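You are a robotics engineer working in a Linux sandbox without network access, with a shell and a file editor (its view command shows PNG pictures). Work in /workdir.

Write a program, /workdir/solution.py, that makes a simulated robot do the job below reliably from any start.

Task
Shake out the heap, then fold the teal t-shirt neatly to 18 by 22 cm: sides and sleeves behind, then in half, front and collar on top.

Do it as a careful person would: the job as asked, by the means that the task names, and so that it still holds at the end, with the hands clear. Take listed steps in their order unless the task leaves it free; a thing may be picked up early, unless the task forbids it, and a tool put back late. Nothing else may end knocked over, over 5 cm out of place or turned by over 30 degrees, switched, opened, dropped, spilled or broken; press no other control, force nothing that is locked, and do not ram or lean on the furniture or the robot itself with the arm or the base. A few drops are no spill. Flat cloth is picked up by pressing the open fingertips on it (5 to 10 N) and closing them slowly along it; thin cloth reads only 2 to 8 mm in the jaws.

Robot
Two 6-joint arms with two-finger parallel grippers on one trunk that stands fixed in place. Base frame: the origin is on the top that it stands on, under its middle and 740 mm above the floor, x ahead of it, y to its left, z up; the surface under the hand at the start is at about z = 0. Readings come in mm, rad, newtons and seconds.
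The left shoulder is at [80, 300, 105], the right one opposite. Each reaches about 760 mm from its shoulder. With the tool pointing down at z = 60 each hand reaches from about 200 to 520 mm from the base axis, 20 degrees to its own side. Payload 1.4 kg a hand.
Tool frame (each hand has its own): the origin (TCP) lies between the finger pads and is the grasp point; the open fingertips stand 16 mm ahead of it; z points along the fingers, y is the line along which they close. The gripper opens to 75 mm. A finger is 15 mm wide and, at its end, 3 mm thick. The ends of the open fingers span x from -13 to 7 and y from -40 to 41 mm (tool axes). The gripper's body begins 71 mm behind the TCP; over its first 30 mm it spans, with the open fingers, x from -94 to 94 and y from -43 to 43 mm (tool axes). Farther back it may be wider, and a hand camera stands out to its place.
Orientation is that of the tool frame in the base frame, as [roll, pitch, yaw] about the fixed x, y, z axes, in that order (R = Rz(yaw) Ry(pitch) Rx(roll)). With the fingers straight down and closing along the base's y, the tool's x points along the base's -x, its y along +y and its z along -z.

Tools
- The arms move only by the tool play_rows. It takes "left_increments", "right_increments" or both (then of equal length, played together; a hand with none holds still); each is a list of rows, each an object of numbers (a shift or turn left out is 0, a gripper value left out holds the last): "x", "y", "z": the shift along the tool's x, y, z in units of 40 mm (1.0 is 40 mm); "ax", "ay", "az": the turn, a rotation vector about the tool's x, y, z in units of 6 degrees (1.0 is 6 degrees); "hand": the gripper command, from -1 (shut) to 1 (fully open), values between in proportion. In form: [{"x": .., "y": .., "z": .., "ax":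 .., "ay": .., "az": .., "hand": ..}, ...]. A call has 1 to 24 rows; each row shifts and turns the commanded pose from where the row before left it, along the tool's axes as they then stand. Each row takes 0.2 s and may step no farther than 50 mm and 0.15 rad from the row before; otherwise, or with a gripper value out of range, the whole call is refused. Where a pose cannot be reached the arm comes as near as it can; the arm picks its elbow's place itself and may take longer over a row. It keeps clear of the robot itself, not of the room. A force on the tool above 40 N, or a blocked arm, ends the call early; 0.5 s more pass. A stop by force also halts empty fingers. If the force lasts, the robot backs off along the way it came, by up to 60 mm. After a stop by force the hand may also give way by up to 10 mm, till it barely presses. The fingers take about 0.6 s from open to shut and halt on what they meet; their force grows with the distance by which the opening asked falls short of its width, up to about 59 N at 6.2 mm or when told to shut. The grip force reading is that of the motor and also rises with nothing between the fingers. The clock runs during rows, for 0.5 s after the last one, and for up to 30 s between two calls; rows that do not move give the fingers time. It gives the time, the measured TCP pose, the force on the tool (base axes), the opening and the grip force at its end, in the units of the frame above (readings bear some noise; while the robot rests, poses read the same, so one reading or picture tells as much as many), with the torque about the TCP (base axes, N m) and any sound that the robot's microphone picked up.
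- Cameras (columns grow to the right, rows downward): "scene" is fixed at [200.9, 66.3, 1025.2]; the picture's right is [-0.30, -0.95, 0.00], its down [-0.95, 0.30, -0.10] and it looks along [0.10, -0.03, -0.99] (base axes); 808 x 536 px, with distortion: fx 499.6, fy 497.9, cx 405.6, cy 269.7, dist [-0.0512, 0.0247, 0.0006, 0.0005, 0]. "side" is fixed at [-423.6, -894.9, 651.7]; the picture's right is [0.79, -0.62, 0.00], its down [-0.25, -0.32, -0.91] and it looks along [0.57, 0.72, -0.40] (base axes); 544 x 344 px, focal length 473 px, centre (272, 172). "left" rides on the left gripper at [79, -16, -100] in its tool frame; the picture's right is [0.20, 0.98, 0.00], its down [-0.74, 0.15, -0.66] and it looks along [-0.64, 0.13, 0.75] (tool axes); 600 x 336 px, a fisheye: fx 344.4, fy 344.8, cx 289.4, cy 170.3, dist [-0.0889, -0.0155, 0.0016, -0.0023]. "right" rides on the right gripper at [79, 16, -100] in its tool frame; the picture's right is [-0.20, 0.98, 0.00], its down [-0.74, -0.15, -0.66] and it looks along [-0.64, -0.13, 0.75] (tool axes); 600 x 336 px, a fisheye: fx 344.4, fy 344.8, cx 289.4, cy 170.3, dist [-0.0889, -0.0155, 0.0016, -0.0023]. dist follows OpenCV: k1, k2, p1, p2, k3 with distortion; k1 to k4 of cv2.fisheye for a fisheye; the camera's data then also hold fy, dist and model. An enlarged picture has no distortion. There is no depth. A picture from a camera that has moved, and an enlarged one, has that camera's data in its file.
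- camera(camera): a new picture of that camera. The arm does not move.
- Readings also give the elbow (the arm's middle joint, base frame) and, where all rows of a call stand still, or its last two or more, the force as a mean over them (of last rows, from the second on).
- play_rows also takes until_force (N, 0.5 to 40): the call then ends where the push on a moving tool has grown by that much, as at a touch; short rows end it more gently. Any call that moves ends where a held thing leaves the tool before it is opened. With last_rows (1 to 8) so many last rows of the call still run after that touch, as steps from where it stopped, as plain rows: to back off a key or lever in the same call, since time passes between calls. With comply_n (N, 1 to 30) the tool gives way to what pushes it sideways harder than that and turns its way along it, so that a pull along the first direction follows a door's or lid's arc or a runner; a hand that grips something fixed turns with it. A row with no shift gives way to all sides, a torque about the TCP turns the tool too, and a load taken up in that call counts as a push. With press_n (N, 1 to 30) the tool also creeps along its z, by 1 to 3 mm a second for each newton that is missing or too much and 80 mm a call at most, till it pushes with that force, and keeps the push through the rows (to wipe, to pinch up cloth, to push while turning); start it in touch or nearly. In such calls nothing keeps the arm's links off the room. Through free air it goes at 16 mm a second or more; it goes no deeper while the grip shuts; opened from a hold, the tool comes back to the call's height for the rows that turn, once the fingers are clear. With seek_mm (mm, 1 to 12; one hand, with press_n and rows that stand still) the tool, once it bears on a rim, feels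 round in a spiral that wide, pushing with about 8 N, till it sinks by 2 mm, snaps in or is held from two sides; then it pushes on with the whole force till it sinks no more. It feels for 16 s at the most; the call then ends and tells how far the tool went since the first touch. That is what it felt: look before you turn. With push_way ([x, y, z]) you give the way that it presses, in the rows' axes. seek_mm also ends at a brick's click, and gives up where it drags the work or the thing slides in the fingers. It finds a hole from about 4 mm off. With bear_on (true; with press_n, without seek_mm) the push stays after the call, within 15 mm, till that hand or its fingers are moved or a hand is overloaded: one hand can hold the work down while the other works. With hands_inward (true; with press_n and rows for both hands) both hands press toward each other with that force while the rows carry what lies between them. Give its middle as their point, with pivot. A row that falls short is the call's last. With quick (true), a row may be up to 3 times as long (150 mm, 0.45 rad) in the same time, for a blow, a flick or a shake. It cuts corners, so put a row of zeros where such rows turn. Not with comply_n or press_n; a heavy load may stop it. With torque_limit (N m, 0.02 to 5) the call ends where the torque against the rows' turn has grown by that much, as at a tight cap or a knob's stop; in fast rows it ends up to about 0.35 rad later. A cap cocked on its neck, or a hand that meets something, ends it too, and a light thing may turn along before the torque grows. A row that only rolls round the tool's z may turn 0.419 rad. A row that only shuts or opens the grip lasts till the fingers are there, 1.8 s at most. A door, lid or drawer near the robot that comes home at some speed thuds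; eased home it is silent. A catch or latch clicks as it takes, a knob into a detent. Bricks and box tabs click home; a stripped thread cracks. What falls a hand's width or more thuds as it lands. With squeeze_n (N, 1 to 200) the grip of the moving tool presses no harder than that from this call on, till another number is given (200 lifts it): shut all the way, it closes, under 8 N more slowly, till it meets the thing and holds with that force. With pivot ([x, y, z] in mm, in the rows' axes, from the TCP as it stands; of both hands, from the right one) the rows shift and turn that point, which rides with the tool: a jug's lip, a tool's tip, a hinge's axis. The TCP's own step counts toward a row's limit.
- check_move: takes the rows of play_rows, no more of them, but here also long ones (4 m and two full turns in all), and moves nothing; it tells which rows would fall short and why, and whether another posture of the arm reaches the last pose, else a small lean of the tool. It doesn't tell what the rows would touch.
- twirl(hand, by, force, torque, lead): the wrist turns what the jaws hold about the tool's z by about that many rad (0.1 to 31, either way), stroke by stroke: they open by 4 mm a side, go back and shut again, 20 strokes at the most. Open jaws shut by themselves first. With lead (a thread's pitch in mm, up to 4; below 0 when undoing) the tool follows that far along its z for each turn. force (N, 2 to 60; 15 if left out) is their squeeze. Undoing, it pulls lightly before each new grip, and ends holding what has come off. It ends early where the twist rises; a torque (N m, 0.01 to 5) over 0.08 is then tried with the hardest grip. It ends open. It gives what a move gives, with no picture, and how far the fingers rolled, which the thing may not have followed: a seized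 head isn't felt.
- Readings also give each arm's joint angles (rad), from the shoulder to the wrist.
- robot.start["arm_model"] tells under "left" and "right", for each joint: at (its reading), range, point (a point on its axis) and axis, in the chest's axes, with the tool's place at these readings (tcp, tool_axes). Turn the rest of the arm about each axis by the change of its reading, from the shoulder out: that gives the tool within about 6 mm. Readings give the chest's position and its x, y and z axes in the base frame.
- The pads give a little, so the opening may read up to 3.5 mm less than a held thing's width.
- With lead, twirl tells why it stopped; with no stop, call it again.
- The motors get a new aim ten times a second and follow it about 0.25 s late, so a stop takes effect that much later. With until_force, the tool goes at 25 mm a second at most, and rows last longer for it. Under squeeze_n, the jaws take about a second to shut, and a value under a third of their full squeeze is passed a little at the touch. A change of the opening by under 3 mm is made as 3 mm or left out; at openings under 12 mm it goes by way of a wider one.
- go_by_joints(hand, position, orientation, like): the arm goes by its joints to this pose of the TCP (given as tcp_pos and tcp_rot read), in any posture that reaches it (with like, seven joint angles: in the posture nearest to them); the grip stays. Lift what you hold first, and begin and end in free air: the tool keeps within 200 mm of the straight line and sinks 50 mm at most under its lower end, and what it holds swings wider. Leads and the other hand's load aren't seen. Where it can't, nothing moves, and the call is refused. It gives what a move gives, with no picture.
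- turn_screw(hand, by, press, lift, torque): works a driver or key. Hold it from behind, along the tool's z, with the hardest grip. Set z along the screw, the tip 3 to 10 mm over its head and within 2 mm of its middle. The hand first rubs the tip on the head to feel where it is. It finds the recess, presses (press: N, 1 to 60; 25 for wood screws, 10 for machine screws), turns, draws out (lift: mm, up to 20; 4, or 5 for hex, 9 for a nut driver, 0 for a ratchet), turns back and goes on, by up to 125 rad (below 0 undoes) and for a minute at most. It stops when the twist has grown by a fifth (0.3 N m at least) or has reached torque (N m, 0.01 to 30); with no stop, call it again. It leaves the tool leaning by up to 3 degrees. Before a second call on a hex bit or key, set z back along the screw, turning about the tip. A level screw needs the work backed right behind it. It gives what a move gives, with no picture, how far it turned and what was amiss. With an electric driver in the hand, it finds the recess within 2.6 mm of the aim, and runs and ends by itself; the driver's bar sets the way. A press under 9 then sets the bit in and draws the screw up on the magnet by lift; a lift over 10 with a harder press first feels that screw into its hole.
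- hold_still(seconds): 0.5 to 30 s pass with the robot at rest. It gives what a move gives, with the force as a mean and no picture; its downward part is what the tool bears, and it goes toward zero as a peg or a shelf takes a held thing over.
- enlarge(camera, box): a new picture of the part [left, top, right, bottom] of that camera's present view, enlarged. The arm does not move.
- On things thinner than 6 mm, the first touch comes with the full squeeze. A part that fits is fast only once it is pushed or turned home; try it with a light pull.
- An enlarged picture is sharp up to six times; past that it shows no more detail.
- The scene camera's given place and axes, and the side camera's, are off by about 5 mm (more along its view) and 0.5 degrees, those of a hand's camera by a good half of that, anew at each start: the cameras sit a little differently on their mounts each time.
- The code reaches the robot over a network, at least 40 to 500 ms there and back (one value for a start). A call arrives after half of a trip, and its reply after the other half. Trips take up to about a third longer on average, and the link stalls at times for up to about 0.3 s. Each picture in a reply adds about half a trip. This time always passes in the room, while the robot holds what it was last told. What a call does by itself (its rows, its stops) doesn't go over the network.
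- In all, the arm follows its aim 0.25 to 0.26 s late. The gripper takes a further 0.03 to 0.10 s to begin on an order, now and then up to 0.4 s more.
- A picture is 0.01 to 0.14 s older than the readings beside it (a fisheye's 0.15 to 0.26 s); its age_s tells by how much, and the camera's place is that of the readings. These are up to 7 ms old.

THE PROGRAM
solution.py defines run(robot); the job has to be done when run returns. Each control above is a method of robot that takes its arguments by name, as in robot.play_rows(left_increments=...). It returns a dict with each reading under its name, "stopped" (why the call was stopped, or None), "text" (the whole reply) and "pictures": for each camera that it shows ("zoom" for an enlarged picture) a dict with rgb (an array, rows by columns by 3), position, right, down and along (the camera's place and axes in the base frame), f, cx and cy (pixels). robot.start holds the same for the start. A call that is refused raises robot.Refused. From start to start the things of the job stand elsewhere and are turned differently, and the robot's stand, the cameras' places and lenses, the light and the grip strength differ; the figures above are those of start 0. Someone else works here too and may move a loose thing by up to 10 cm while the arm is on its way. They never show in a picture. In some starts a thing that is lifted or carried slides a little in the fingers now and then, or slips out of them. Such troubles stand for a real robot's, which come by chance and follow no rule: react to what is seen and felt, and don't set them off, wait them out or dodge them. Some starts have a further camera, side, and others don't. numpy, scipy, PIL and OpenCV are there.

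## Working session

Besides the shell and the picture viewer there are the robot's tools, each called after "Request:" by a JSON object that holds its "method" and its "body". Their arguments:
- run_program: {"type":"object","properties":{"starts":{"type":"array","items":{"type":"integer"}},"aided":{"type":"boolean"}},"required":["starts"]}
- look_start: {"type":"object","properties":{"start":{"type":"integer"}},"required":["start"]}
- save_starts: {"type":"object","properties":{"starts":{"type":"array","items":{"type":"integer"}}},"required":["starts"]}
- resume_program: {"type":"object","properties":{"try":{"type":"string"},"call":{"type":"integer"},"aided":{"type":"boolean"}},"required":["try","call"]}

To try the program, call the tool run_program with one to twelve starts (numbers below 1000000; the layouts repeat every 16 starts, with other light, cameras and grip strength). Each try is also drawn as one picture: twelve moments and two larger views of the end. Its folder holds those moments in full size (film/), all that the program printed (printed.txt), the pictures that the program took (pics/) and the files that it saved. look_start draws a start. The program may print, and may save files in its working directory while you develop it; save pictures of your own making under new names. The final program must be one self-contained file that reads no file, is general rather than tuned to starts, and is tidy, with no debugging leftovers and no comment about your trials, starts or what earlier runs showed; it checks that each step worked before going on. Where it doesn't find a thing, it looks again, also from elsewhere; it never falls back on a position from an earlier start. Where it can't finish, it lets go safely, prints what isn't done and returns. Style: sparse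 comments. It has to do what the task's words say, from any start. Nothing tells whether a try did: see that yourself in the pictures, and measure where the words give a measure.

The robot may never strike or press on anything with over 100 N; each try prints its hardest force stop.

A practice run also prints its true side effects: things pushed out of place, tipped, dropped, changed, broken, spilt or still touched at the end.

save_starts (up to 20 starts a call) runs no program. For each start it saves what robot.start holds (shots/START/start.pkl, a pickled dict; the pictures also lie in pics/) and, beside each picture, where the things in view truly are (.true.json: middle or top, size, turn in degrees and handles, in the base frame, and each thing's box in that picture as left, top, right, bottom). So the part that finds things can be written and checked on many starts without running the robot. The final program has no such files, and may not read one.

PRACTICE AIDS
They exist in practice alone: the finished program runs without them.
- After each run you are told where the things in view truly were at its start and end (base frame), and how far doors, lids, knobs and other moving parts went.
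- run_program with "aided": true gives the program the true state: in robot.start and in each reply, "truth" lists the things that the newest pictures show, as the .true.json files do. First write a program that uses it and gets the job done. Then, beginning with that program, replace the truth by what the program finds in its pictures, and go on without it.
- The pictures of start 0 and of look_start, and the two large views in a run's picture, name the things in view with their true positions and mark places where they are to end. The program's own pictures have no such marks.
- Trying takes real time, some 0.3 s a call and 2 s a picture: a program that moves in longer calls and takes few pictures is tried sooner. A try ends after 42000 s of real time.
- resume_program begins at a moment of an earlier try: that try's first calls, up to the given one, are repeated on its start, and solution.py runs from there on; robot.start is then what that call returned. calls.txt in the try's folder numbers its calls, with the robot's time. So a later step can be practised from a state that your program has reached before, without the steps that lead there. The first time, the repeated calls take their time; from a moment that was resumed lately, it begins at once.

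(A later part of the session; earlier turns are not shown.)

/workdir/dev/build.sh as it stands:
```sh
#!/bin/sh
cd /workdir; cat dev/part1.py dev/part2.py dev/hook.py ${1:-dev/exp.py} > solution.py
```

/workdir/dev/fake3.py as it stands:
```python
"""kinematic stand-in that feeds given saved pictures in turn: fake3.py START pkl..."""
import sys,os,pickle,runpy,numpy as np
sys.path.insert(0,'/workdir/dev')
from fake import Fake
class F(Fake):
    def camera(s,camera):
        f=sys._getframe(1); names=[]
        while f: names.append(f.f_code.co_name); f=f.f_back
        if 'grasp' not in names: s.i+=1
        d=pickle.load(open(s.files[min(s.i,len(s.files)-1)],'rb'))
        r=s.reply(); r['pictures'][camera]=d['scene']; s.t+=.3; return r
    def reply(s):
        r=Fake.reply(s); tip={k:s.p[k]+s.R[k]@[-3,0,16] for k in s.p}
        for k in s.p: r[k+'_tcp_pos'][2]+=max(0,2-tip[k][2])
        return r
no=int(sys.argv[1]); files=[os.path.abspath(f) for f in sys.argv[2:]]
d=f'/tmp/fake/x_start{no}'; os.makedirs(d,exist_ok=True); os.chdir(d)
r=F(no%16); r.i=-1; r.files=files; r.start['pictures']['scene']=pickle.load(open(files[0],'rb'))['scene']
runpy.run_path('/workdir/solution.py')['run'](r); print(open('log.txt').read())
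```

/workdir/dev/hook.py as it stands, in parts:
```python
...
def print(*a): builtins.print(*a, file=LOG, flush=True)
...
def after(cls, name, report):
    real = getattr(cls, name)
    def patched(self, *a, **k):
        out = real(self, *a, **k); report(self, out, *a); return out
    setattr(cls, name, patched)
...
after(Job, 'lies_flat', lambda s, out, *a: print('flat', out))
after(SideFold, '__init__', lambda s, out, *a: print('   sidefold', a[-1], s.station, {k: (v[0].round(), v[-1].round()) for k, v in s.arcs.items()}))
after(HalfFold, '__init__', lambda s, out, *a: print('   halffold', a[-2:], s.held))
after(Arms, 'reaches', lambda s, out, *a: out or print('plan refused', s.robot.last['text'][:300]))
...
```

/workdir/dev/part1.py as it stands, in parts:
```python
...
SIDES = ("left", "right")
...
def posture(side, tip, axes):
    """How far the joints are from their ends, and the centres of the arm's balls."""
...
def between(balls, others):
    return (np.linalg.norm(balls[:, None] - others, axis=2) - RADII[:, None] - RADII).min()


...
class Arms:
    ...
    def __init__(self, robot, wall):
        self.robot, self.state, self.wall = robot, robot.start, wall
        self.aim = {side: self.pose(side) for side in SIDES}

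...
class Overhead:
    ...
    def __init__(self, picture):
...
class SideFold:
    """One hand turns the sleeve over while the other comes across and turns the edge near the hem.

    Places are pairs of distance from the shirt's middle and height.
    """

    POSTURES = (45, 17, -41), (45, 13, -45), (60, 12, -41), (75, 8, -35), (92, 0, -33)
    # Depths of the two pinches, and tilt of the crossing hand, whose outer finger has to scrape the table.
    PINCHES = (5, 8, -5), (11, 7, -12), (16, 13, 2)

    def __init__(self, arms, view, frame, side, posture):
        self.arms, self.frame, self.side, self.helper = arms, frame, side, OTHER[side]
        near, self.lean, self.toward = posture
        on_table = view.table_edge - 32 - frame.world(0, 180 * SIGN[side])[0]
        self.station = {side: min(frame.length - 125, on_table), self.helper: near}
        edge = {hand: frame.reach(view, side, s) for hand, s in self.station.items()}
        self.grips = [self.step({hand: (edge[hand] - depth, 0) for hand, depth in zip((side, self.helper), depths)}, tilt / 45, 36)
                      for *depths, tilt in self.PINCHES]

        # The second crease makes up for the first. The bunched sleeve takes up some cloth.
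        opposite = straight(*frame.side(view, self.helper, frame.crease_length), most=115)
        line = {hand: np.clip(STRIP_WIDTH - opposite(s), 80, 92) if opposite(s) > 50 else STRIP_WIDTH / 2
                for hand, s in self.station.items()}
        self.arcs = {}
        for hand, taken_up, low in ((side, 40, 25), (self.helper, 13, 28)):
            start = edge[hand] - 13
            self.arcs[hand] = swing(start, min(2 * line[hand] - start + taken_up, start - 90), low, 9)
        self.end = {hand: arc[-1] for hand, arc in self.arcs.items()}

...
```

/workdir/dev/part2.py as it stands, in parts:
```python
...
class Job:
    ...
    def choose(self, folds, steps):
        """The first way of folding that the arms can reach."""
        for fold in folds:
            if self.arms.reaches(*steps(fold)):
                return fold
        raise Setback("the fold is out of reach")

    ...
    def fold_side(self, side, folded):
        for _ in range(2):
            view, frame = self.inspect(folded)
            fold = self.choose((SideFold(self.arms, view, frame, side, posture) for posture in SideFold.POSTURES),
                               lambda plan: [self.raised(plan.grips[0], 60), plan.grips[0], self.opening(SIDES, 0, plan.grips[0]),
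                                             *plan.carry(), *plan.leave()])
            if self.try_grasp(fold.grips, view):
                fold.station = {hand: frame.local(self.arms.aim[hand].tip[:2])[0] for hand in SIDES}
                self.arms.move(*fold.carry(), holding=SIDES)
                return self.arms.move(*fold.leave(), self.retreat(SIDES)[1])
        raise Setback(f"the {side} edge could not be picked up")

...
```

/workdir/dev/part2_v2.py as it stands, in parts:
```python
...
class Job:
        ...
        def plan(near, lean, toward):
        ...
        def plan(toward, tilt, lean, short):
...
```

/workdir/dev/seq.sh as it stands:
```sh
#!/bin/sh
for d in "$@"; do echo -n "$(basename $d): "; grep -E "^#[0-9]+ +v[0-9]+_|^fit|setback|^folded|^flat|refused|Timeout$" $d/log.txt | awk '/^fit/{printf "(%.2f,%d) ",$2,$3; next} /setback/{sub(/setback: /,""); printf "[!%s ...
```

```bash
cd /workdir && python3 - <<'EOF'
p1=open('dev/part1.py').read(); p2=open('dev/part2.py').read()
def sub(s,a,b):
    assert s.count(a)==1,(s.count(a),a); return s.replace(a,b)
p1=sub(p1,"POSTURES = (45, 17, -41), (45, 13, -45), (60, 12, -41)","POSTURES = (45, 17, -41), (45, 13, -45), (38, 10, -41), (60, 12, -41)")
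p1=sub(p1,"    def __init__(self, arms, view, frame, side, posture):\n","    def __init__(self, arms, view, frame, side, stance):\n")
p1=sub(p1,"near, self.lean, self.toward = posture\n","near, self.lean, self.toward = stance\n")
p1=sub(p1,'''                      for *depths, tilt in self.PINCHES]
''','''                      for *depths, tilt in self.PINCHES]
        self.cramped = between(*(posture(hand, *self.grips[0][hand][:2])[1] for hand in SIDES)) < 14
''')
p2=sub(p2,'''            fold = self.choose((SideFold(self.arms, view, frame, side, posture) for posture in SideFold.POSTURES),
''','''            plans = [SideFold(self.arms, view, frame, side, stance) for stance in SideFold.POSTURES]
            fold = self.choose(sorted(plans, key=lambda plan: plan.cramped),
''')
open('dev/part1.py','w').write(p1); open('dev/part2.py','w').write(p2)
h=open('dev/hook.py').read()
h=sub(h,"after(SideFold, '__init__', lambda s, out, *a: print('   sidefold', a[-1], s.station, {k: (v[0].round(), v[-1].round()) for k, v in s.arcs.items()}))\n",
"after(Job, 'choose', lambda s, f, *a: isinstance(f, SideFold) and print('   sidefold', f.lean, f.cramped, [(k, int(f.station[k]), int(v[0][0]), int(v[-1][0])) for k, v in f.arcs.items()]))\n")
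open('dev/hook.py','w').write(h)
EOF
sh dev/build.sh; R=runs/029_start21; python3 dev/fake3.py 21 $R/v01*.pkl $R/v02*.pkl $R/v09*.pkl $R/v1*.pkl $R/v2*.pkl 2>&1 | cut -c1-170 | grep -v "^#[0-9]* \[" | tail -42;  python3 dev/fake3.py 50 runs/029_start50/v0[1-2]*.pkl runs/029_start21/v09*.pkl runs/029_start50/v0[3-9]*.pkl runs/029_start50/v10*.pkl 2>&1 | grep -E "sidefold|apart"; cp dev/part1.py dev/part1_v7.py; cp dev/part2.py dev/part2_v7.py
```

```text
    ? arms apart (11, 'row', 23, 'balls', 5, 5)
#44    v08_lay_by_hem area 115195 print 0 open 0.19 top 97.0 [[129, -137, 2], [125, -77, 1], [96, -23, 1], [201, -137, 1], [156, -78, 61]]
    ? arms apart (12, 'row', 1, 'balls', 5, 5)
#46    v09_lay_by_hem area 139312 print 0 open 0.19 top 97.0 [[129, -137, 2], [125, -77, 1], [96, -23, 1], [201, -137, 1], [156, -78, 61]]
frame [69.34 -4.09] [1.   0.06] 434.3126118271294
   side left [155. 157. 156. 156. 156. 157. 157. 157. 158. 158. 169. 175. 180. 183. 187. 169. 115.]
   side right [155. 155. 156. 156. 157. 158. 158. 159. 159. 160. 210. 223. 239. 237. 192. 144.  89.]
flat True
#48    v10_fold_side area 139293 print 0 open 0.19 top 97.0 [[129, -137, 2], [125, -77, 1], [96, -23, 1], [201, -137, 1], [156, -78, 61]]
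frame [69.3  -4.08] [1.   0.06] 434.318794769936
   side left [155. 157. 156. 156. 156. 157. 158. 157. 158. 159. 169. 175. 179. 183. 187. 169. 115.]
   side right [155. 155. 156. 156. 157. 158. 158. 159. 159. 160. 209. 223. 239. 237. 192. 144.  90.]
   sidefold 17 False [('left', 309, 164, 44), ('right', 45, 141, 41)]
    pinch left [367.98 188.58] closing 52 fingers [ 0.17 -0.14 -0.98]
    pinch right [105.63 146.85] closing 95 fingers [-0.29 -0.1  -0.95]
#57    v11_fold_side area 108275 print 70 open 0.19 top 97.0 [[129, -137, 2], [125, -77, 1], [96, -23, 1], [201, -137, 1], [156, -78, 61]]
frame [69.14 -4.47] [1.   0.06] 433.7294996176642
   side left [89. 89. 89. 89. 89. 89. 89. 88. 89. 90. 88. 85. 84. 84. 85. 82. 73.]
   sidefold 17 False [('right', 308, 220, -14), ('left', 45, 139, 35)]
    pinch right [ 391.7 -220.5] closing 135 fingers [ 0.15  0.16 -0.98]
    pinch left [ 123.06 -148.53] closing 92 fingers [-0.3   0.07 -0.95]
#66    v12_fold_in_half area 72132 print 25 open 0.19 top 97.0 [[129, -137, 2], [125, -77, 1], [96, -23, 1], [201, -137, 1], [156, -78, 61]]
frame [66.08 -7.52] [1.   0.04] 426.3157823665535
   side left [83. 84. 85. 85. 86. 86. 87. 88. 89. 89. 87. 86. 86. 89. 89. 86.]
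   side right [84. 84. 84. 85. 87. 88. 89. 90. 89. 88. 86. 86. 87. 89. 89. 88.]
#68    v13_take_strip area 72141 print 20 open 0.19 top 97.0 [[129, -137, 2], [125, -77, 1], [96, -23, 1], [201, -137, 1], [156, -78, 61]]
frame [66.1  -7.59] [1.   0.04] 427.2840612131562
   side left [83. 84. 85. 85. 86. 87. 87. 88. 89. 89. 87. 86. 86. 88. 89. 86.]
   side right [84. 84. 84. 85. 87. 88. 89. 89. 89. 88. 86. 86. 87. 89. 89. 88.]
    pinch left [463.95  71.77] closing 47 fingers [ 0.4  -0.37 -0.84]
    pinch right [457.91 -69.34] closing 137 fingers [ 0.37  0.4  -0.84]
#75    v14_fold_in_half area 72833 print 54 open 0.19 top 97.0 [[129, -137, 2], [125, -77, 1], [96, -23, 1], [201, -137, 1], [156, -78, 61]]
frame [ 98.23 -18.7 ] [1.   0.06] 432.2209737840786
   side left [85. 85. 86. 86. 87. 88. 89. 89. 90. 91. 90. 88. 89. 90. 89.]
   side right [84. 86. 86. 87. 89. 89. 91. 90. 91. 89. 88. 87. 88. 89. 91.]
   halffold ((-80, 26, 15), -10) {'left': array([405.14,  67.23]), 'right': array([390.54, -73.24])}
    ? arms apart (12, 'row', 19, 'balls', 5, 5)
    ? arms apart (12, 'row', 2, 'balls', 5, 5)
#79    v15_check_packet area 33705 print 833 open 0.19 top 97.0 [[129, -137, 2], [125, -77, 1], [96, -23, 1], [201, -137, 1], [156, -78, 61]]
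folded 193.09237670898438 223.05392456054688 0.952379571956074 5225 69.00724599634447
The shirt is shaken out and folded.

   sidefold 17 False [('left', 301, 161, 48), ('right', 45, 140, 42)]
   sidefold 10 False [('right', 278, 156, 46), ('left', 38, 140, 36)]
    ? arms apart (12, 'row', 0, 'balls', 6, 9)
```

Request:
{"method": "run_program", "body": {"starts": [66,82,114,29,30,16,17,20,23,25,27,31], "aided": true}}

```text
start 66: the program ran to its end; ended at 293 s after 121 calls; force stops 0; side effects: tee is still touched; picture: runs/030_start66/film.png
truly, at the start (base frame, mm): teal t-shirt middle [167.0, 102.0, 32.0], its own corners (two of the hem, then the upper outer ends) [[201.0, 117.0, 2.0], [168.0, 66.0, 1.0], [158.0, 7.0, 1.0], [144.0, 161.0, 1.0]], the middle of its top edge [144.0, 86.0, 61.0], 19% lying open; beige diamond middle [240.0, 517.0, 8.0], turned 86.0 degrees; beige diamond middle [165.0, 517.0, 8.0], turned 112.0 degrees; beige diamond middle [240.0, 602.0, 8.0], turned 110.0 degrees; black diamond middle [90.0, 517.0, 17.0], turned 74.0 degrees; black diamond middle [165.0, 602.0, 17.0], turned 69.0 degrees; gold diamond middle [90.0, 602.0, 13.0], turned 116.0 degrees
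truly, at the end (base frame, mm): teal t-shirt middle [299.0, 16.0, 16.0], its own corners (two of the hem, then the upper outer ends) [[197.0, -13.0, 10.0], [367.0, -243.0, 4.0], [221.0, -84.0, 1.0], [336.0, 234.0, 66.0]], the middle of its top edge [207.0, 140.0, 2.0], 45% lying open; beige diamond middle [240.0, 517.0, 8.0], turned 86.0 degrees; beige diamond middle [165.0, 517.0, 8.0], turned 112.0 degrees; black diamond middle [90.0, 517.0, 17.0], turned 74.0 degrees; beige diamond middle [240.0, 602.0, 8.0], turned 110.0 degrees; black diamond middle [165.0, 602.0, 17.0], turned 69.0 degrees

start 82: the program ran to its end; ended at 291 s after 143 calls; force stops 0; side effects: tee is still touched; picture: runs/030_start82/film.png
truly, at the start (base frame, mm): teal t-shirt middle [167.0, 102.0, 32.0], its own corners (two of the hem, then the upper outer ends) [[201.0, 117.0, 2.0], [168.0, 66.0, 1.0], [158.0, 7.0, 1.0], [144.0, 161.0, 1.0]], the middle of its top edge [144.0, 86.0, 61.0], 19% lying open; beige diamond middle [240.0, 517.0, 8.0], turned 86.0 degrees; beige diamond middle [165.0, 517.0, 8.0], turned 112.0 degrees; beige diamond middle [240.0, 602.0, 8.0], turned 110.0 degrees; black diamond middle [90.0, 517.0, 17.0], turned 74.0 degrees; black diamond middle [165.0, 602.0, 17.0], turned 69.0 degrees; gold diamond middle [90.0, 602.0, 13.0], turned 116.0 degrees
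truly, at the end (base frame, mm): teal t-shirt middle [315.0, -13.0, 13.0], its own corners (two of the hem, then the upper outer ends) [[383.0, 259.0, 9.0], [208.0, 36.0, 22.0], [336.0, -239.0, 55.0], [203.0, 79.0, 0.0]], the middle of its top edge [260.0, -143.0, 2.0], 48% lying open; medium white pot middle [205.0, 128.0, -277.0], turned 90.0 degrees; lighthouse base middle [125.0, -2.0, -220.0], turned 90.0 degrees; battery candle middle [195.0, 218.0, -284.0], turned 90.0 degrees; lighthouse roof middle [55.0, 123.0, -280.0], turned 90.0 degrees; gallery saucer middle [85.0, 218.0, -295.0], turned 90.0 degrees; lighthouse project board middle [45.0, -2.0, -305.0], turned 90.0 degrees; lantern tube middle [55.0, -127.0, -270.0], turned 90.0 degrees; lighthouse leaflet middle [-129.0, -2.0, -168.0], turned 90.0 degrees; beige diamond middle [240.0, 517.0, 8.0], turned 86.0 degrees; beige diamond middle [165.0, 517.0, 8.0], turned 112.0 degrees; large red pot middle [85.0, -217.0, -273.0], turned 90.0 degrees; black diamond middle [90.0, 517.0, 17.0], turned 74.0 degrees

start 114: the program ran to its end; ended at 160 s after 91 calls; force stops 2, the hardest at 40 N; side effects: none; picture: runs/030_start114/film.png
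truly, at the start (base frame, mm): teal t-shirt middle [167.0, 102.0, 32.0], its own corners (two of the hem, then the upper outer ends) [[201.0, 117.0, 2.0], [168.0, 66.0, 1.0], [158.0, 7.0, 1.0], [144.0, 161.0, 1.0]], the middle of its top edge [144.0, 86.0, 61.0], 19% lying open; beige diamond middle [240.0, 517.0, 8.0], turned 86.0 degrees; beige diamond middle [165.0, 517.0, 8.0], turned 112.0 degrees; beige diamond middle [240.0, 602.0, 8.0], turned 110.0 degrees; black diamond middle [90.0, 517.0, 17.0], turned 74.0 degrees
truly, at the end (base frame, mm): teal t-shirt middle [314.0, -4.0, -3.0], its own corners (two of the hem, then the upper outer ends) [[107.0, -13.0, 21.0], [122.0, 49.0, 26.0], [426.0, 87.0, -42.0], [439.0, -92.0, -4.0]], the middle of its top edge [411.0, 6.0, -104.0], 40% lying open; beige diamond middle [240.0, 517.0, 8.0], turned 86.0 degrees; beige diamond middle [165.0, 517.0, 8.0], turned 112.0 degrees; beige diamond middle [240.0, 602.0, 8.0], turned 110.0 degrees; black diamond middle [90.0, 517.0, 17.0], turned 74.0 degrees

start 29: the program ran to its end; ended at 293 s after 151 calls; force stops 0; side effects: tee is still touched; picture: runs/030_start29/film.png
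truly, at the start (base frame, mm): teal t-shirt middle [261.0, -135.0, 32.0], its own corners (two of the hem, then the upper outer ends) [[231.0, -157.0, 2.0], [251.0, -101.0, 1.0], [248.0, -40.0, 1.0], [296.0, -187.0, 1.0]], the middle of its top edge [280.0, -114.0, 61.0], 19% lying open; black diamond middle [260.0, -567.0, 17.0], turned -106.0 degrees; beige diamond middle [185.0, -567.0, 8.0], turned -68.0 degrees; gold diamond middle [260.0, -652.0, 13.0], turned -64.0 degrees; beige diamond middle [110.0, -567.0, 8.0], turned -94.0 degrees; black diamond middle [185.0, -652.0, 17.0], turned -111.0 degrees
truly, at the end (base frame, mm): teal t-shirt middle [247.0, -13.0, 291.0], its own corners (two of the hem, then the upper outer ends) [[230.0, -190.0, 203.0], [241.0, -131.0, 450.0], [252.0, 139.0, 443.0], [216.0, -3.0, 30.0]], the middle of its top edge [296.0, 108.0, 238.0], 14% lying open

start 30: the program ran to its end; ended at 291 s after 121 calls; force stops 0; side effects: tee is still touched; picture: runs/030_start30/film.png
truly, at the start (base frame, mm): teal t-shirt middle [281.0, -176.0, 32.0], its own corners (two of the hem, then the upper outer ends) [[247.0, -191.0, 2.0], [280.0, -140.0, 1.0], [290.0, -81.0, 1.0], [304.0, -235.0, 1.0]], the middle of its top edge [304.0, -160.0, 61.0], 19% lying open; black diamond middle [260.0, -567.0, 17.0], turned -106.0 degrees; beige diamond middle [185.0, -567.0, 8.0], turned -68.0 degrees; gold diamond middle [260.0, -652.0, 13.0], turned -64.0 degrees; beige diamond middle [110.0, -567.0, 8.0], turned -94.0 degrees
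truly, at the end (base frame, mm): teal t-shirt middle [241.0, -11.0, 391.0], its own corners (two of the hem, then the upper outer ends) [[272.0, -45.0, 290.0], [229.0, -224.0, 462.0], [219.0, -147.0, 213.0], [234.0, 231.0, 456.0]], the middle of its top edge [234.0, 101.0, 282.0], 17% lying open

start 16: the program ran to its end; ended at 155 s after 81 calls; force stops 0; side effects: none; picture: runs/030_start16/film.png
truly, at the start (base frame, mm): teal t-shirt middle [184.0, -113.0, 32.0], its own corners (two of the hem, then the upper outer ends) [[152.0, -132.0, 2.0], [178.0, -78.0, 1.0], [181.0, -18.0, 1.0], [213.0, -169.0, 1.0]], the middle of its top edge [205.0, -95.0, 61.0], 19% lying open; black diamond middle [210.0, -517.0, 17.0], turned -106.0 degrees
truly, at the end (base frame, mm): teal t-shirt middle [179.0, -2.0, 15.0], its own corners (two of the hem, then the upper outer ends) [[57.0, 6.0, 17.0], [70.0, 31.0, 17.0], [198.0, 18.0, 11.0], [208.0, -39.0, 23.0]], the middle of its top edge [89.0, 12.0, 16.0], 26% lying open; black diamond middle [210.0, -517.0, 17.0], turned -106.0 degrees; beige diamond middle [135.0, -517.0, 8.0], turned -68.0 degrees; gold diamond middle [210.0, -602.0, 13.0], turned -64.0 degrees; black diamond middle [135.0, -602.0, 17.0], turned -111.0 degrees; beige diamond middle [60.0, -517.0, 8.0], turned -94.0 degrees; beige diamond middle [60.0, -602.0, 8.0], turned -70.0 degrees

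start 17: the program ran to its end; ended at 132 s after 80 calls; force stops 0; side effects: none; picture: runs/030_start17/film.png
truly, at the start (base frame, mm): teal t-shirt middle [230.0, -332.0, 32.0], its own corners (two of the hem, then the upper outer ends) [[200.0, -353.0, 2.0], [222.0, -298.0, 1.0], [221.0, -237.0, 1.0], [264.0, -386.0, 1.0]], the middle of its top edge [250.0, -312.0, 61.0], 19% lying open; black diamond middle [260.0, -667.0, 17.0], turned -106.0 degrees; bowl project board middle [305.0, 384.0, -297.0], turned -90.0 degrees
truly, at the end (base frame, mm): teal t-shirt middle [204.0, -2.0, 16.0], its own corners (two of the hem, then the upper outer ends) [[87.0, -8.0, 28.0], [109.0, 60.0, 19.0], [215.0, 26.0, 17.0], [230.0, -58.0, 9.0]], the middle of its top edge [112.0, 13.0, 20.0], 24% lying open; black diamond middle [260.0, -667.0, 17.0], turned -106.0 degrees; beige diamond middle [185.0, -667.0, 8.0], turned -68.0 degrees; beige diamond middle [110.0, -667.0, 8.0], turned -94.0 degrees; gold diamond middle [260.0, -752.0, 13.0], turned -64.0 degrees; black diamond middle [185.0, -752.0, 17.0], turned -111.0 degrees; beige diamond middle [110.0, -752.0, 8.0], turned -70.0 degrees

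start 20: the program ran to its end; ended at 172 s after 80 calls; force stops 0; side effects: none; picture: runs/030_start20/film.png
truly, at the start (base frame, mm): teal t-shirt middle [280.0, -130.0, 32.0], its own corners (two of the hem, then the upper outer ends) [[256.0, -158.0, 2.0], [264.0, -99.0, 1.0], [247.0, -41.0, 1.0], [327.0, -174.0, 1.0]], the middle of its top edge [294.0, -106.0, 61.0], 19% lying open; black diamond middle [260.0, -567.0, 17.0], turned -106.0 degrees; beige diamond middle [185.0, -567.0, 8.0], turned -68.0 degrees; gold diamond middle [260.0, -652.0, 13.0], turned -64.0 degrees; beige diamond middle [110.0, -567.0, 8.0], turned -94.0 degrees; black diamond middle [185.0, -652.0, 17.0], turned -111.0 degrees
truly, at the end (base frame, mm): teal t-shirt middle [193.0, -8.0, 14.0], its own corners (two of the hem, then the upper outer ends) [[81.0, -28.0, 13.0], [79.0, 24.0, 18.0], [230.0, -5.0, 8.0], [199.0, -70.0, 10.0]], the middle of its top edge [163.0, 42.0, 35.0], 27% lying open; black diamond middle [260.0, -567.0, 17.0], turned -106.0 degrees; beige diamond middle [185.0, -567.0, 8.0], turned -68.0 degrees; beige diamond middle [110.0, -567.0, 8.0], turned -94.0 degrees; gold diamond middle [260.0, -652.0, 13.0], turned -64.0 degrees; black diamond middle [185.0, -652.0, 17.0], turned -111.0 degrees; beige diamond middle [110.0, -652.0, 8.0], turned -70.0 degrees

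start 23: the program ran to its end; ended at 139 s after 80 calls; force stops 0; side effects: none; picture: runs/030_start23/film.png
truly, at the start (base frame, mm): teal t-shirt middle [280.0, -149.0, 32.0], its own corners (two of the hem, then the upper outer ends) [[252.0, -174.0, 2.0], [268.0, -116.0, 1.0], [260.0, -56.0, 1.0], [319.0, -199.0, 1.0]], the middle of its top edge [297.0, -128.0, 61.0], 19% lying open; black diamond middle [260.0, -567.0, 17.0], turned -106.0 degrees; beige diamond middle [185.0, -567.0, 8.0], turned -68.0 degrees; gold diamond middle [260.0, -652.0, 13.0], turned -64.0 degrees; beige diamond middle [110.0, -567.0, 8.0], turned -94.0 degrees; black diamond middle [185.0, -652.0, 17.0], turned -111.0 degrees
truly, at the end (base frame, mm): teal t-shirt middle [191.0, -8.0, 15.0], its own corners (two of the hem, then the upper outer ends) [[74.0, -18.0, 15.0], [81.0, 18.0, 17.0], [203.0, -20.0, 23.0], [242.0, -73.0, 16.0]], the middle of its top edge [97.0, 4.0, 14.0], 26% lying open; black diamond middle [260.0, -567.0, 17.0], turned -106.0 degrees; beige diamond middle [185.0, -567.0, 8.0], turned -68.0 degrees; beige diamond middle [110.0, -567.0, 8.0], turned -94.0 degrees; gold diamond middle [260.0, -652.0, 13.0], turned -64.0 degrees; black diamond middle [185.0, -652.0, 17.0], turned -111.0 degrees; beige diamond middle [110.0, -652.0, 8.0], turned -70.0 degrees

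start 25: the program ran to its end; ended at 149 s after 80 calls; force stops 0; side effects: none; picture: runs/030_start25/film.png
truly, at the start (base frame, mm): teal t-shirt middle [236.0, -255.0, 32.0], its own corners (two of the hem, then the upper outer ends) [[204.0, -273.0, 2.0], [231.0, -219.0, 1.0], [235.0, -159.0, 1.0], [265.0, -311.0, 1.0]], the middle of its top edge [258.0, -236.0, 61.0], 19% lying open; black diamond middle [260.0, -567.0, 17.0], turned -106.0 degrees; gold diamond middle [260.0, -652.0, 13.0], turned -64.0 degrees
truly, at the end (base frame, mm): teal t-shirt middle [186.0, -20.0, 15.0], its own corners (two of the hem, then the upper outer ends) [[81.0, -33.0, 19.0], [85.0, 30.0, 11.0], [163.0, 27.0, 15.0], [206.0, -78.0, 12.0]], the middle of its top edge [101.0, -3.0, 40.0], 26% lying open; black diamond middle [260.0, -567.0, 17.0], turned -106.0 degrees; beige diamond middle [185.0, -567.0, 8.0], turned -68.0 degrees; beige diamond middle [110.0, -567.0, 8.0], turned -94.0 degrees; gold diamond middle [260.0, -652.0, 13.0], turned -64.0 degrees; black diamond middle [185.0, -652.0, 17.0], turned -111.0 degrees; beige diamond middle [110.0, -652.0, 8.0], turned -70.0 degrees

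start 27: the program ran to its end; ended at 291 s after 178 calls; force stops 0; side effects: tee is still touched; picture: runs/030_start27/film.png
truly, at the start (base frame, mm): teal t-shirt middle [243.0, -85.0, 32.0], its own corners (two of the hem, then the upper outer ends) [[232.0, -120.0, 2.0], [216.0, -62.0, 1.0], [179.0, -13.0, 1.0], [303.0, -108.0, 1.0]], the middle of its top edge [248.0, -57.0, 61.0], 19% lying open; black diamond middle [210.0, -517.0, 17.0], turned -106.0 degrees; beige diamond middle [135.0, -517.0, 8.0], turned -68.0 degrees; gold diamond middle [210.0, -602.0, 13.0], turned -64.0 degrees; black diamond middle [135.0, -602.0, 17.0], turned -111.0 degrees; beige diamond middle [60.0, -517.0, 8.0], turned -94.0 degrees
truly, at the end (base frame, mm): teal t-shirt middle [313.0, 173.0, 40.0], its own corners (two of the hem, then the upper outer ends) [[318.0, -85.0, 4.0], [219.0, 73.0, 2.0], [346.0, 308.0, 138.0], [316.0, 109.0, 9.0]], the middle of its top edge [296.0, 322.0, 79.0], 33% lying open

start 31: the program ran to its end; ended at 142 s after 80 calls; force stops 0; side effects: none; picture: runs/030_start31/film.png
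truly, at the start (base frame, mm): teal t-shirt middle [268.0, -243.0, 32.0], its own corners (two of the hem, then the upper outer ends) [[244.0, -272.0, 2.0], [252.0, -212.0, 1.0], [235.0, -154.0, 1.0], [315.0, -287.0, 1.0]], the middle of its top edge [282.0, -219.0, 61.0], 19% lying open; black diamond middle [260.0, -567.0, 17.0], turned -106.0 degrees; beige diamond middle [185.0, -567.0, 8.0], turned -68.0 degrees; gold diamond middle [260.0, -652.0, 13.0], turned -64.0 degrees; beige diamond middle [110.0, -567.0, 8.0], turned -94.0 degrees; black diamond middle [185.0, -652.0, 17.0], turned -111.0 degrees
truly, at the end (base frame, mm): teal t-shirt middle [197.0, 7.0, 14.0], its own corners (two of the hem, then the upper outer ends) [[79.0, -25.0, 19.0], [93.0, 28.0, 11.0], [220.0, 26.0, 7.0], [235.0, -75.0, 14.0]], the middle of its top edge [96.0, -3.0, 16.0], 25% lying open; black diamond middle [260.0, -567.0, 17.0], turned -106.0 degrees; beige diamond middle [185.0, -567.0, 8.0], turned -68.0 degrees; beige diamond middle [110.0, -567.0, 8.0], turned -94.0 degrees; gold diamond middle [260.0, -652.0, 13.0], turned -64.0 degrees; black diamond middle [185.0, -652.0, 17.0], turned -111.0 degrees; beige diamond middle [110.0, -652.0, 8.0], turned -70.0 degrees
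```

```bash
cd /workdir; sh dev/seq.sh runs/030_*
```

```text
030_start114: 01th:25 (0.55,0) 02tt:39 03tt:53 04sd:63 (0.68,0) 05rp:67 06sd:55 (0.99,0) 07th:55 (0.90,0) 08ly:85 09ly:104 flat? 10fs:104 11fs:80 12fi:57 13ts:57 [!a move ended early: stopped in row 3 (righ] 14ts:57 [!a move ended early: stopped in row 2 (righ] [!the folded strip could not be picked up] TIMEOUT
030_start16: 01th:25 (0.47,0) 02tt:57 03tt:47 04sd:82 (0.69,0) 05rp:84 06sd:93 (0.95,0) 07th:94 (0.95,0) 08ly:114 09ly:137 flat? 10fs:137 11fs:105 12fi:68 13ts:68 14fi:66 15c_:31 <175x221 0.97 5482> 
030_start17: 01th:27 (0.47,0) 02tt:60 03tt:43 04sd:77 (0.67,0) 05rp:74 06sd:83 (0.97,0) 07th:88 (0.97,0) 08ly:108 09ly:134 flat? 10fs:134 11fs:101 12fi:66 13ts:66 14fi:65 15c_:27 <171x218 0.97 5848> 
030_start20: 01th:24 (0.50,0) 02tt:51 03tt:56 04sd:78 (0.72,0) 05rp:80 06sd:87 (0.97,0) 07th:90 (0.97,0) 08ly:108 09ly:130 flat? 10fs:130 11fs:95 12fi:73 13ts:73 14fi:67 15c_:27 <184x213 0.96 6504> 
030_start23: 01th:26 (0.50,0) 02tt:52 03tt:56 04sd:79 (0.72,0) 05rp:78 06sd:87 (0.98,0) 07th:94 (0.98,0) 08ly:114 09ly:136 flat? 10fs:136 11fs:103 12fi:69 13ts:69 14fi:67 15c_:30 <180x212 0.98 5764> 
030_start25: 01th:26 (0.50,0) 02tt:43 03tt:46 04sd:87 (0.76,0) 05rp:90 06sd:87 (0.99,0) 07th:94 (0.99,0) 08ly:113 09ly:135 flat? 10fs:135 11fs:102 12fi:73 13ts:73 14fi:70 15c_:37 <194x207 0.95 5699> 
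030_start27: 01th:27 (0.51,0) [!the left hand holds no cloth] 02th:28 (0.51,0) 03tt:54 04tt:40 05sd:91 (0.97,0) 06th:97 (0.97,0) 07ly:103 08ly:127 flat? 09fs:127 [!a move fell short] 10fs:127 [!a move fell short] [!the left edge could not be picked up] 11th:128 (0.99,0) 12tt:51 13tt:46 14sd:74 (0.72,0) 15rp:74 16sd:89 (0.96,0) 17th:90 (0.96,0) 18ly:109 19ly:134 flat? 20fs:134 21fs:101 22fi:65 23ts:65 24fi:64 xxxxxxxxxxxxxxxxxxxx[!the fold is out of reach] 25th:65 (0.60,0) [!a move ended early: stopped in row 9 (left] 26tt:51 TIMEOUT
030_start29: 01th:25 (0.51,0) 02tt:47 03tt:56 04sd:86 (0.80,0) 05rp:85 06sd:86 (0.99,0) 07th:92 (0.98,0) 08ly:110 09tt:63 10tt:58 11sd:98 (0.73,0) 12rp:98 13sd:90 (0.89,0) 14th:95 (0.90,0) 15ly:103 16ly:127 flat? 17fs:127 18fs:99 19fi:72 20ts:72 21fi:70 22c_:32 <202x217 0.93 5569> [!it measures 20.2 by 21.8 cm, or is uneven] 23th:32 (0.59,0) 24tt:25 25tt:40 26sd:48 (0.63,0) 27rp:51 TIMEOUT
030_start30: 01th:27 (0.55,0) 02tt:52 03tt:55 04sd:90 (0.76,0) 05rp:95 06sd:92 (0.93,0) 07th:96 (0.98,0) 08ly:103 09tt:62 10tt:54 11sd:97 (0.73,0) 12rp:99 13sd:92 (0.92,0) 14th:101 (0.92,0) 15ly:103 16ly:127 flat? 17fs:127 18fs:107 [!the left side is not folded straight] 19th:107 (0.90,0) 20tt:52 21tt:59 TIMEOUT
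030_start31: 01th:28 (0.53,0) 02tt:45 03tt:46 04sd:64 (0.71,0) 05rp:66 06sd:84 (0.93,0) 07th:85 (0.93,0) 08ly:109 09ly:134 flat? 10fs:134 11fs:103 12fi:71 13ts:71 14fi:68 15c_:30 <180x219 0.96 6306> 
030_start66: 01th:25 (0.56,0) 02tt:44 03tt:52 04sd:49 (0.73,0) 05rp:51 06sd:44 (0.90,0) 07th:48 (0.86,0) 08ly:39 09ly:51 flat? 10th:51 (0.56,0) 11tt:46 [!a move ended early: stopped in row 15 (rig] 12th:23 (0.61,0) 13tt:57 14tt:64 15sd:56 (0.68,0) 16rp:58 17sd:21 (0.58,0) 18tt:56 19tt:60 20sd:64 (0.70,0) 21rp:65 TIMEOUT
030_start82: 01th:26 (0.57,0) 02tt:43 [!a move ended early: stopped in row 16 (rig] 03th:27 (0.52,0) 04tt:31 05tt:62 06sd:74 (0.90,0) 07th:76 (0.93,0) 08ly:80 09ly:110 flat? 10th:110 (0.94,0) 11tt:65 12tt:47 13sd:71 (0.86,0) 14rp:74 15sd:48 (0.72,0) 16tt:47 17tt:52 18sd:65 (0.77,0) 19rp:66 20sd:69 (0.74,0) 21tt:51 22tt:44 23sd:64 (0.72,0) 24rp:69 TIMEOUT
```

```bash
cd /workdir && python3 dev/top.py /tmp/a.png 4 runs/030_start{16,17,20,23,25,31}/v15*.pkl runs/030_start29/v22*.pkl runs/030_start20/v13*.pkl; sed -n '/v08_lay/,/v11_take/p' runs/030_start27/log.txt | cut -c1-260;  sed -n '/v23_take/,/v26_take/p' runs/030_start27/log.txt | cut -c1-330; for s in 16 17 20 23 25 31 27 29 30 66 82 114; do grep -oE "^#[0-9]+ \[[0-9.]+\|[0-9]+\]" runs/030_start$s/log.txt | tail -1; done
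```

```text
#43    v08_lay_by_hem area 127917 print 0 open 0.86 top 28.0 [[54, -139, 3], [59, 142, 4], [416, 168, 1], [350, -157, 1], [468, -15, 2]]
frame [67.   -0.38] [ 1.   -0.03] 415.659089933522
   side left [149. 148. 150. 151. 153. 155. 157. 157. 157. 158. 177. 185. 199. 209. 184. 130.]
   side right [145. 144. 148. 152. 154. 157. 159. 160. 159. 158. 163. 171. 173. 169. 157. 105.]
flat True
#45    v09_fold_side area 127923 print 0 open 0.86 top 28.0 [[54, -139, 3], [59, 142, 4], [416, 168, 1], [350, -157, 1], [468, -15, 2]]
frame [67.   -0.39] [ 1.   -0.03] 415.6906770136249
   side left [149. 148. 150. 152. 153. 155. 157. 157. 157. 158. 177. 185. 199. 209. 184. 130.]
   side right [145. 144. 148. 152. 154. 157. 159. 160. 159. 158. 163. 171. 173. 169. 157. 105.]
   sidefold 17 False [('left', 290, 172, 36), ('right', 45, 133, 45)]
    pinch left [363.18 174.27] closing 47 fingers [ 0.15 -0.16 -0.98]
    pinch right [116.28 138.8 ] closing 90 fingers [-0.29 -0.08 -0.95]
#48 [95.0|3431] grasp l [363 177  61] e[0 3 1] F[-3  2 -1] o35.6 f0 t-1 | r [119 135  61] e[ 3 -4  1] F[-1 -6 -2] o35.6 f0 t-0
#50 [96.5|3463] grasp l [367 172   7] e[ 5 -1 14] F[ 1  0 11] o35.6 f0 t-0 | r [116 142   9] e[ 2  2 16] F[ 1 -1  6] o35.6 f0 t-3
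#51 [98.4|3539] grasp l [374 175   7] e[11  3 14] F[1 1 7] o0.0 f41 t2 | r [113 137  10] e[ 0 -2 19] F[1 0 6] o2.1 f57 t-5
    ? arms apart (2, 'row', 0, 'balls', 4, 5)
   ! ['left hand out of reach, approached as far as the arm can: row 1 (row 1: the arm would meet the other arm; short by 30.0 mm and 0.0 rad)']
#52 [99.2|3571] grasp l [374 175   7] e[0 0 0] F[0 0 2] o0.0 f40 t2
#53 [100.2|3611] grasp l [374 174   7] e[ 0  0 10] F[3 0 9] o0.0 f40 t2
    ? arms apart (1, 'row', 2, 'balls', 4, 5)
   ! ['left hand out of reach, approached as far as the arm can: row 1 (row 1: the arm would meet the other arm; short by 29.0 mm and 0.0 rad)']
#54 [101.1|3646] grasp l [374 175   7] e[0 0 0] F[0 1 1] o0.0 f40 t2
#55 [102.1|3684] grasp l [374 175   7] e[ 0  0 12] F[ 3  0 10] o0.0 f40 t2
    ? arms apart (9, 'row', 0, 'balls', 4, 5)
   ! ['left hand out of reach, approached as far as the arm can: row 1 (row 1: the arm would meet the other arm; short by 29.0 mm and 0.0 rad)']
#56 [102.9|3716] grasp l [374 175   7] e[0 0 0] F[2 0 3] o0.0 f41 t2
setback: a move fell short
#57 [107.0|3805] let_go l [286 409 159] e[-4 -1 -6] F[-2 -1 -3] o75.0 f0 t0 | r [ 289 -406  168] e[-1  4  3] F[-2  2 -2] o74.8 f0 t0
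#58    v10_fold_side area 127121 print 0 open 0.85 top 28.0 [[51, -138, 3], [60, 146, 2], [396, 166, 1], [349, -157, 1], [466, -12, 2]]
frame [59.38 -1.81] [ 1.   -0.02] 420.7761230804202
   side left [150. 144. 149. 152. 152. 153. 154. 154. 154. 151. 162. 178. 196. 196. 171. 133.]
   side right [144. 143. 147. 150. 154. 157. 158. 159. 159. 157. 162. 170. 175. 173. 161. 121.]
   sidefold 17 False [('left', 295, 171, 37), ('right', 45, 131, 43)]
    pinch left [358.47 175.16] closing 48 fingers [ 0.15 -0.15 -0.98]
    pinch right [106.93 135.87] closing 90 fingers [-0.29 -0.08 -0.95]
#61 [110.2|3820] grasp l [345 179  56] e[-13   4  -4] F[0 0 1] o36.1 f0 t-3 | r [110 132  62] e[ 3 -4  2] F[-2 -6 -1] o35.6 f0 t-0
#63 [111.7|3843] grasp l [351 176   6] e[-8 -1 13] F[ 1  0 12] o35.9 f0 t-2 | r [106 139   9] e[ 2  3 16] F[2 6 7] o35.6 f0 t-3
#64 [113.1|3892] grasp l [361 183   5] e[ 2  6 12] F[ 2  2 10] o0.0 f44 t0 | r [104 137  10] e[ 0  0 18] F[0 0 4] o2.1 f57 t-4
    ? arms apart (11, 'row', 0, 'balls', 4, 5)
   ! ['left hand out of reach, approached as far as the arm can: row 1 (row 1: the arm would meet the other arm; short by 5.0 mm and 0.0 rad)']
#65 [114.0|3921] grasp l [346 180  17] e[0 0 0] F[ 0  1 -2] o0.0 f44 t-3
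setback: a move fell short
    ? arms apart (9, 'row', 0, 'balls', 4, 5)
#66 [117.6|4001] let_go l [288 407 164] e[-2 -3 -1] F[-2 -2 -3] o75.0 f0 t-2 | r [ 289 -407  167] e[-1  3  2] F[-2  2 -2] o75.0 f0 t0
setback: the left edge could not be picked up
#67 [119.2|4007] let_go l [288 408 164] e[-2 -2 -1] F[ 0  0 -1] o75.0 f0 t-2 | r [ 289 -408  167] e[-1  2  2] F[-1  1 -2] o75.0 f0 t0
#68    v11_take_hold area 128140 print 0 open 0.86 top 28.0 [[48, -137, 2], [55, 142, 2], [396, 166, 1], [349, -157, 1], [466, -12, 2]]
#137    v23_take_strip area 65006 print 0 open 0.45 top 49.0 [[61, 11, 27], [70, 25, 18], [414, 21, 20], [364, -36, 20], [480, 6, 2]]
frame [64.27 19.3 ] [ 1.   -0.04] 428.87239619315596
   side left [74. 75. 76. 77. 78. 78. 78. 78. 79. 79. 78. 79. 79. 80. 80. 78.]
   side right [78. 77. 76. 74. 74. 75. 77. 78. 79. 79. 78. 79. 79. 81. 81. 76.]
    pinch left [471.75  66.28] closing 43 fingers [ 0.37 -0.4  -0.84]
    pinch right [457.33 -55.22] closing 133 fingers [ 0.4   0.37 -0.84]
#139 [252.4|7892] grasp l [471  65  71] e[ 0 -1 11] F[-4  2 -2] o36.1 f0 t-0 | r [454 -60  58] e[-3 -4 -2] F[-1  0  1] o36.1 f0 t-0
#141 [253.9|7921] grasp l [484  56  22] e[ 11 -11  29] F[0 1 5] o36.1 f0 t0 | r [463 -52   4] e[ 6  1 11] F[0 0 2] o36.1 f0 t-1
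#142 [255.1|7970] grasp l [482  54  22] e[ 10 -14  29] F[-2  0  3] o2.3 f57 t-1 | r [466 -49   3] e[10  4 18] F[-1 -1  4] o2.3 f57 t-1
   ! ['the left forearm leant on something, up to 19 N']
#143 [256.5|8027] fold_in_half l [484  56  25] e[-17   3   7] F[-4  2 -1] o2.3 f57 t-2 | r [485 -49  21] e[-1  1  3] F[-4 -2  0] o2.3 f57 t-0
#144    v24_fold_in_half area 64169 print 0 open 0.45 top 47.0 [[78, 11, 24], [84, 26, 18], [431, 26, 19], [389, -33, 23], [499, 10, 2]]
frame [79.22 19.26] [ 1.   -0.03] 429.0957416927283
   side left [75. 77. 77. 78. 79. 79. 79. 79. 79. 80. 79. 79. 78. 79. 79.]
   side right [80. 79. 78. 76. 75. 77. 79. 79. 79. 79. 77. 79. 79. 81. 80. 75.]
   halffold ((-80, 26, 15), -10) {'left': array([403.36,  49.88]), 'right': array([407.63, -54.05])}
    ? arms apart (-12, 'row', 17, 'balls', 5, 5)
plan refused left hand would fall short: row 9 (row 9: the arm would meet the other arm; short by 27.0 mm and 0.035 rad; another posture of the arm reaches the last pose)
   halffold ((-70, 26, 8), -10) {'left': array([403.36,  49.88]), 'right': array([407.63, -54.05])}
    ? arms apart (-16, 'row', 17, 'balls', 5, 5)
plan refused left hand would fall short: row 8, 9, 10 (row 8: the arm would meet the other arm; short by 6.0 mm and 0.0 rad; another posture of the arm reaches the last pose)
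   halffold ((-55, 28, 0), -10) {'left': array([403.36,  49.88]), 'right': array([407.63, -54.05])}
    ? arms apart (-19, 'row', 20, 'balls', 5, 5)
plan refused left hand would fall short: row 8, 9, 10 (row 8: the arm would meet the other arm; short by 6.0 mm and 0.0 rad; another posture of the arm reaches the last pose)
   halffold ((-55, 16, 0), -10) {'left': array([403.36,  49.88]), 'right': array([407.63, -54.05])}
    ? arms apart (-59, 'row', 14, 'balls', 5, 5)
plan refused left hand would fall short: row 5, 6, 7, 8, 9, 10, 11, 12 (row 5: the arm would meet the other arm; short by 40.0 mm and 0.052 rad; another posture of the arm reaches the last pose)
right hand would fall short: row 11 (row 11: the arm would meet the other arm; short by 38.0 mm and 0.017 rad; another
   halffold ((-50, 4, 0), -10) {'left': array([403.36,  49.88]), 'right': array([407.63, -54.05])}
    ? arms apart (-62, 'row', 9, 'balls', 5, 5)
plan refused left hand would fall short: row 4, 5, 6, 7, 8, 9, 10, 11, 12 (row 4: the arm would meet the other arm; short by 49.0 mm and 0.07 rad; another posture of the arm reaches the last pose)
right hand would fall short: row 12 (row 12: the arm would meet the other arm; short by 82.0 mm and 0.105 rad; anoth
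   halffold ((-80, 26, 15), 2) {'left': array([403.36,  49.88]), 'right': array([407.63, -54.05])}
    ? arms apart (-12, 'row', 19, 'balls', 5, 5)
plan refused left hand would fall short: row 10, 11 (row 10: the arm would meet the other arm; short by 13.0 mm and 0.017 rad; another posture of the arm reaches the last pose)
   halffold ((-70, 26, 8), 2) {'left': array([403.36,  49.88]), 'right': array([407.63, -54.05])}
    ? arms apart (-17, 'row', 20, 'balls', 5, 5)
plan refused left hand would fall short: row 9, 10 (row 9: the arm would meet the other arm; short by 28.0 mm and 0.035 rad; another posture of the arm reaches the last pose)
   halffold ((-55, 28, 0), 2) {'left': array([403.36,  49.88]), 'right': array([407.63, -54.05])}
    ? arms apart (-18, 'row', 20, 'balls', 5, 5)
plan refused left hand would fall short: row 9, 10 (row 9: the arm would meet the other arm; short by 29.0 mm and 0.017 rad; another posture of the arm reaches the last pose)
   halffold ((-55, 16, 0), 2) {'left': array([403.36,  49.88]), 'right': array([407.63, -54.05])}
    ? arms apart (-59, 'row', 14, 'balls', 5, 5)
plan refused left hand would fall short: row 5, 6, 7, 8, 9, 10, 11, 12 (row 5: the arm would meet the other arm; short by 36.0 mm and 0.052 rad; another posture of the arm reaches the last pose)
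right hand would fall short: row 12 (row 12: the arm would meet the other arm; short by 100.0 mm and 0.175 rad; anothe
   halffold ((-50, 4, 0), 2) {'left': array([403.36,  49.88]), 'right': array([407.63, -54.05])}
    ? arms apart (-62, 'row', 9, 'balls', 5, 5)
plan refused left hand would fall short: row 4, 5, 6, 7, 8, 9, 10, 11, 12 (row 4: the arm would meet the other arm; short by 46.0 mm and 0.07 rad; another posture of the arm reaches the last pose)
right hand would fall short: row 12 (row 12: the arm would meet the other arm; short by 79.0 mm and 0.105 rad; anoth
   halffold ((-80, 26, 15), 14) {'left': array([403.36,  49.88]), 'right': array([407.63, -54.05])}
    ? arms apart (-12, 'row', 20, 'balls', 5, 5)
plan refused left hand would fall short: row 10, 11 (row 10: the arm would meet the other arm; short by 3.0 mm and 0.0 rad; another posture of the arm reaches the last pose)
   halffold ((-70, 26, 8), 14) {'left': array([403.36,  49.88]), 'right': array([407.63, -54.05])}
    ? arms apart (-16, 'row', 20, 'balls', 5, 5)
plan refused left hand would fall short: row 9, 10 (row 9: the arm would meet the other arm; short by 26.0 mm and 0.035 rad; another posture of the arm reaches the last pose)
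   halffold ((-55, 28, 0), 14) {'left': array([403.36,  49.88]), 'right': array([407.63, -54.05])}
    ? arms apart (-17, 'row', 20, 'balls', 5, 5)
plan refused left hand would fall short: row 9, 10 (row 9: the arm would meet the other arm; short by 17.0 mm and 0.017 rad; another posture of the arm reaches the last pose)
   halffold ((-55, 16, 0), 14) {'left': array([403.36,  49.88]), 'right': array([407.63, -54.05])}
    ? arms apart (-59, 'row', 14, 'balls', 5, 5)
plan refused left hand would fall short: row 5, 6, 7, 8, 9, 10, 11 (row 5: the arm would meet the other arm; short by 28.0 mm and 0.035 rad; another posture of the arm reaches the last pose)
   halffold ((-50, 4, 0), 14) {'left': array([403.36,  49.88]), 'right': array([407.63, -54.05])}
    ? arms apart (-61, 'row', 9, 'balls', 5, 5)
plan refused left hand would fall short: row 4, 5, 6, 7, 8, 9, 10, 11, 12 (row 4: the arm would meet the other arm; short by 42.0 mm and 0.07 rad; another posture of the arm reaches the last pose)
right hand would fall short: row 4, 5, 11, 12 (row 4: the arm would meet the other arm; short by 45.0 mm and 0.07 ra
   halffold ((-80, 26, 15), 26) {'left': array([403.36,  49.88]), 'right': array([407.63, -54.05])}
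    ? arms apart (-11, 'row', 19, 'balls', 5, 5)
plan refused left hand would fall short: row 10 (row 10: the arm would meet the other arm; short by 15.0 mm and 0.0 rad; another posture of the arm reaches the last pose)
   halffold ((-70, 26, 8), 26) {'left': array([403.36,  49.88]), 'right': array([407.63, -54.05])}
    ? arms apart (-15, 'row', 19, 'balls', 5, 5)
plan refused left hand would fall short: row 9, 10 (row 9: the arm would meet the other arm; short by 13.0 mm and 0.017 rad; another posture of the arm reaches the last pose)
   halffold ((-55, 28, 0), 26) {'left': array([403.36,  49.88]), 'right': array([407.63, -54.05])}
    ? arms apart (-15, 'row', 19, 'balls', 5, 5)
plan refused left hand would fall short: row 9, 10 (row 9: the arm would meet the other arm; short by 4.0 mm and 0.0 rad; another posture of the arm reaches the last pose)
   halffold ((-55, 16, 0), 26) {'left': array([403.36,  49.88]), 'right': array([407.63, -54.05])}
    ? arms apart (-59, 'row', 14, 'balls', 5, 5)
plan refused left hand would fall short: row 5, 6, 7, 8, 9, 10, 11 (row 5: the arm would meet the other arm; short by 19.0 mm and 0.017 rad; another posture of the arm reaches the last pose)
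   halffold ((-50, 4, 0), 26) {'left': array([403.36,  49.88]), 'right': array([407.63, -54.05])}
    ? arms apart (-60, 'row', 9, 'balls', 5, 5)
plan refused left hand would fall short: row 4, 5, 6, 7, 8, 9, 10, 11 (row 4: the arm would meet the other arm; short by 24.0 mm and 0.035 rad; another posture of the arm reaches the last pose)
right hand would fall short: row 11 (row 11: the arm would meet the other arm; short by 10.0 mm and 0.017 rad; another 
setback: the fold is out of reach
   ! ['the left forearm leant on something, up to 20 N']
#165 [260.8|8190] give_up_hold l [490  50  26] e[ 2 -2  8] F[ 3 -1  1] o2.1 f57 t-0 | r [485 -49  21] e[-1  1  3] F[-3 -1  0] o2.3 f56 t-0
#166 [263.6|8247] let_go l [291 410 164] e[ 1  0 -1] F[ 0 -1 -1] o75.0 f0 t-2 | r [ 293 -407  167] e[3 3 2] F[-2  2 -2] o75.0 f0 t0
#167    v25_take_hold area 65466 print 0 open 0.45 top 45.0 [[79, 12, 24], [84, 26, 18], [430, 23, 20], [386, -38, 22], [497, 7, 2]]
fit 0.6020407 0
    pinch left [488.75  57.34] closing -55 fingers [ 0.38  0.27 -0.88]
#168 [267.5|8260] grasp l [489  57  99] e[ 1 -1 14] F[-1  0  0] o49.9 f0 t2
#170 [269.1|8284] grasp l [496  49  17] e[ 7 -9 24] F[-1  0  4] o49.9 f0 t3
#171 [275.0|8470] grasp l [498  49  16] e[ 9 -8 23] F[0 0 3] o3.7 f20 t3
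   ! ['the left forearm leant on something, up to 16 N', 'stopped in row 9 (left hand): the arm was blocked; the commanded pose is now the measured one']
#172 [277.4|8544] take_tail l [487  43 132] e[0 0 0] F[ 2 -2  1] o3.5 f19 t13
setback: a move ended early: stopped in row 9 (left hand): the arm was blocked; the commanded pose is now the measured one
#173 [279.0|8591] let_go r [ 292 -409  167] e[2 1 2] F[0 0 1] o75.0 f0 t0
   ! ['the left forearm leant on something, up to 5 N']
#174 [283.6|8719] take_tail l [ 261 -197  545] e[1 3 5] F[-1  1 -1] o3.5 f19 t0
#175 [286.8|8800] take_tail l [279 312  96] e[-1  2  1] F[0 0 1] o3.5 f18 t-0
#176    v26_take_tail area 51872 print 0 open 0.33 top 159.0 [[317, -85, 5], [219, 73, 2], [346, 308, 139], [316, 109, 9], [297, 322, 79]]
#79 [154.1|5838]
#78 [131.9|5060]
#78 [170.7|5819]
#78 [138.8|4928]
#78 [149.1|6154]
#78 [141.9|5256]
#178 [291.2|8918]
#151 [292.6|9263]
#121 [291.1|8987]
#120 [291.6|9762]
#143 [290.8|9742]
#91 [159.7|5369]
```

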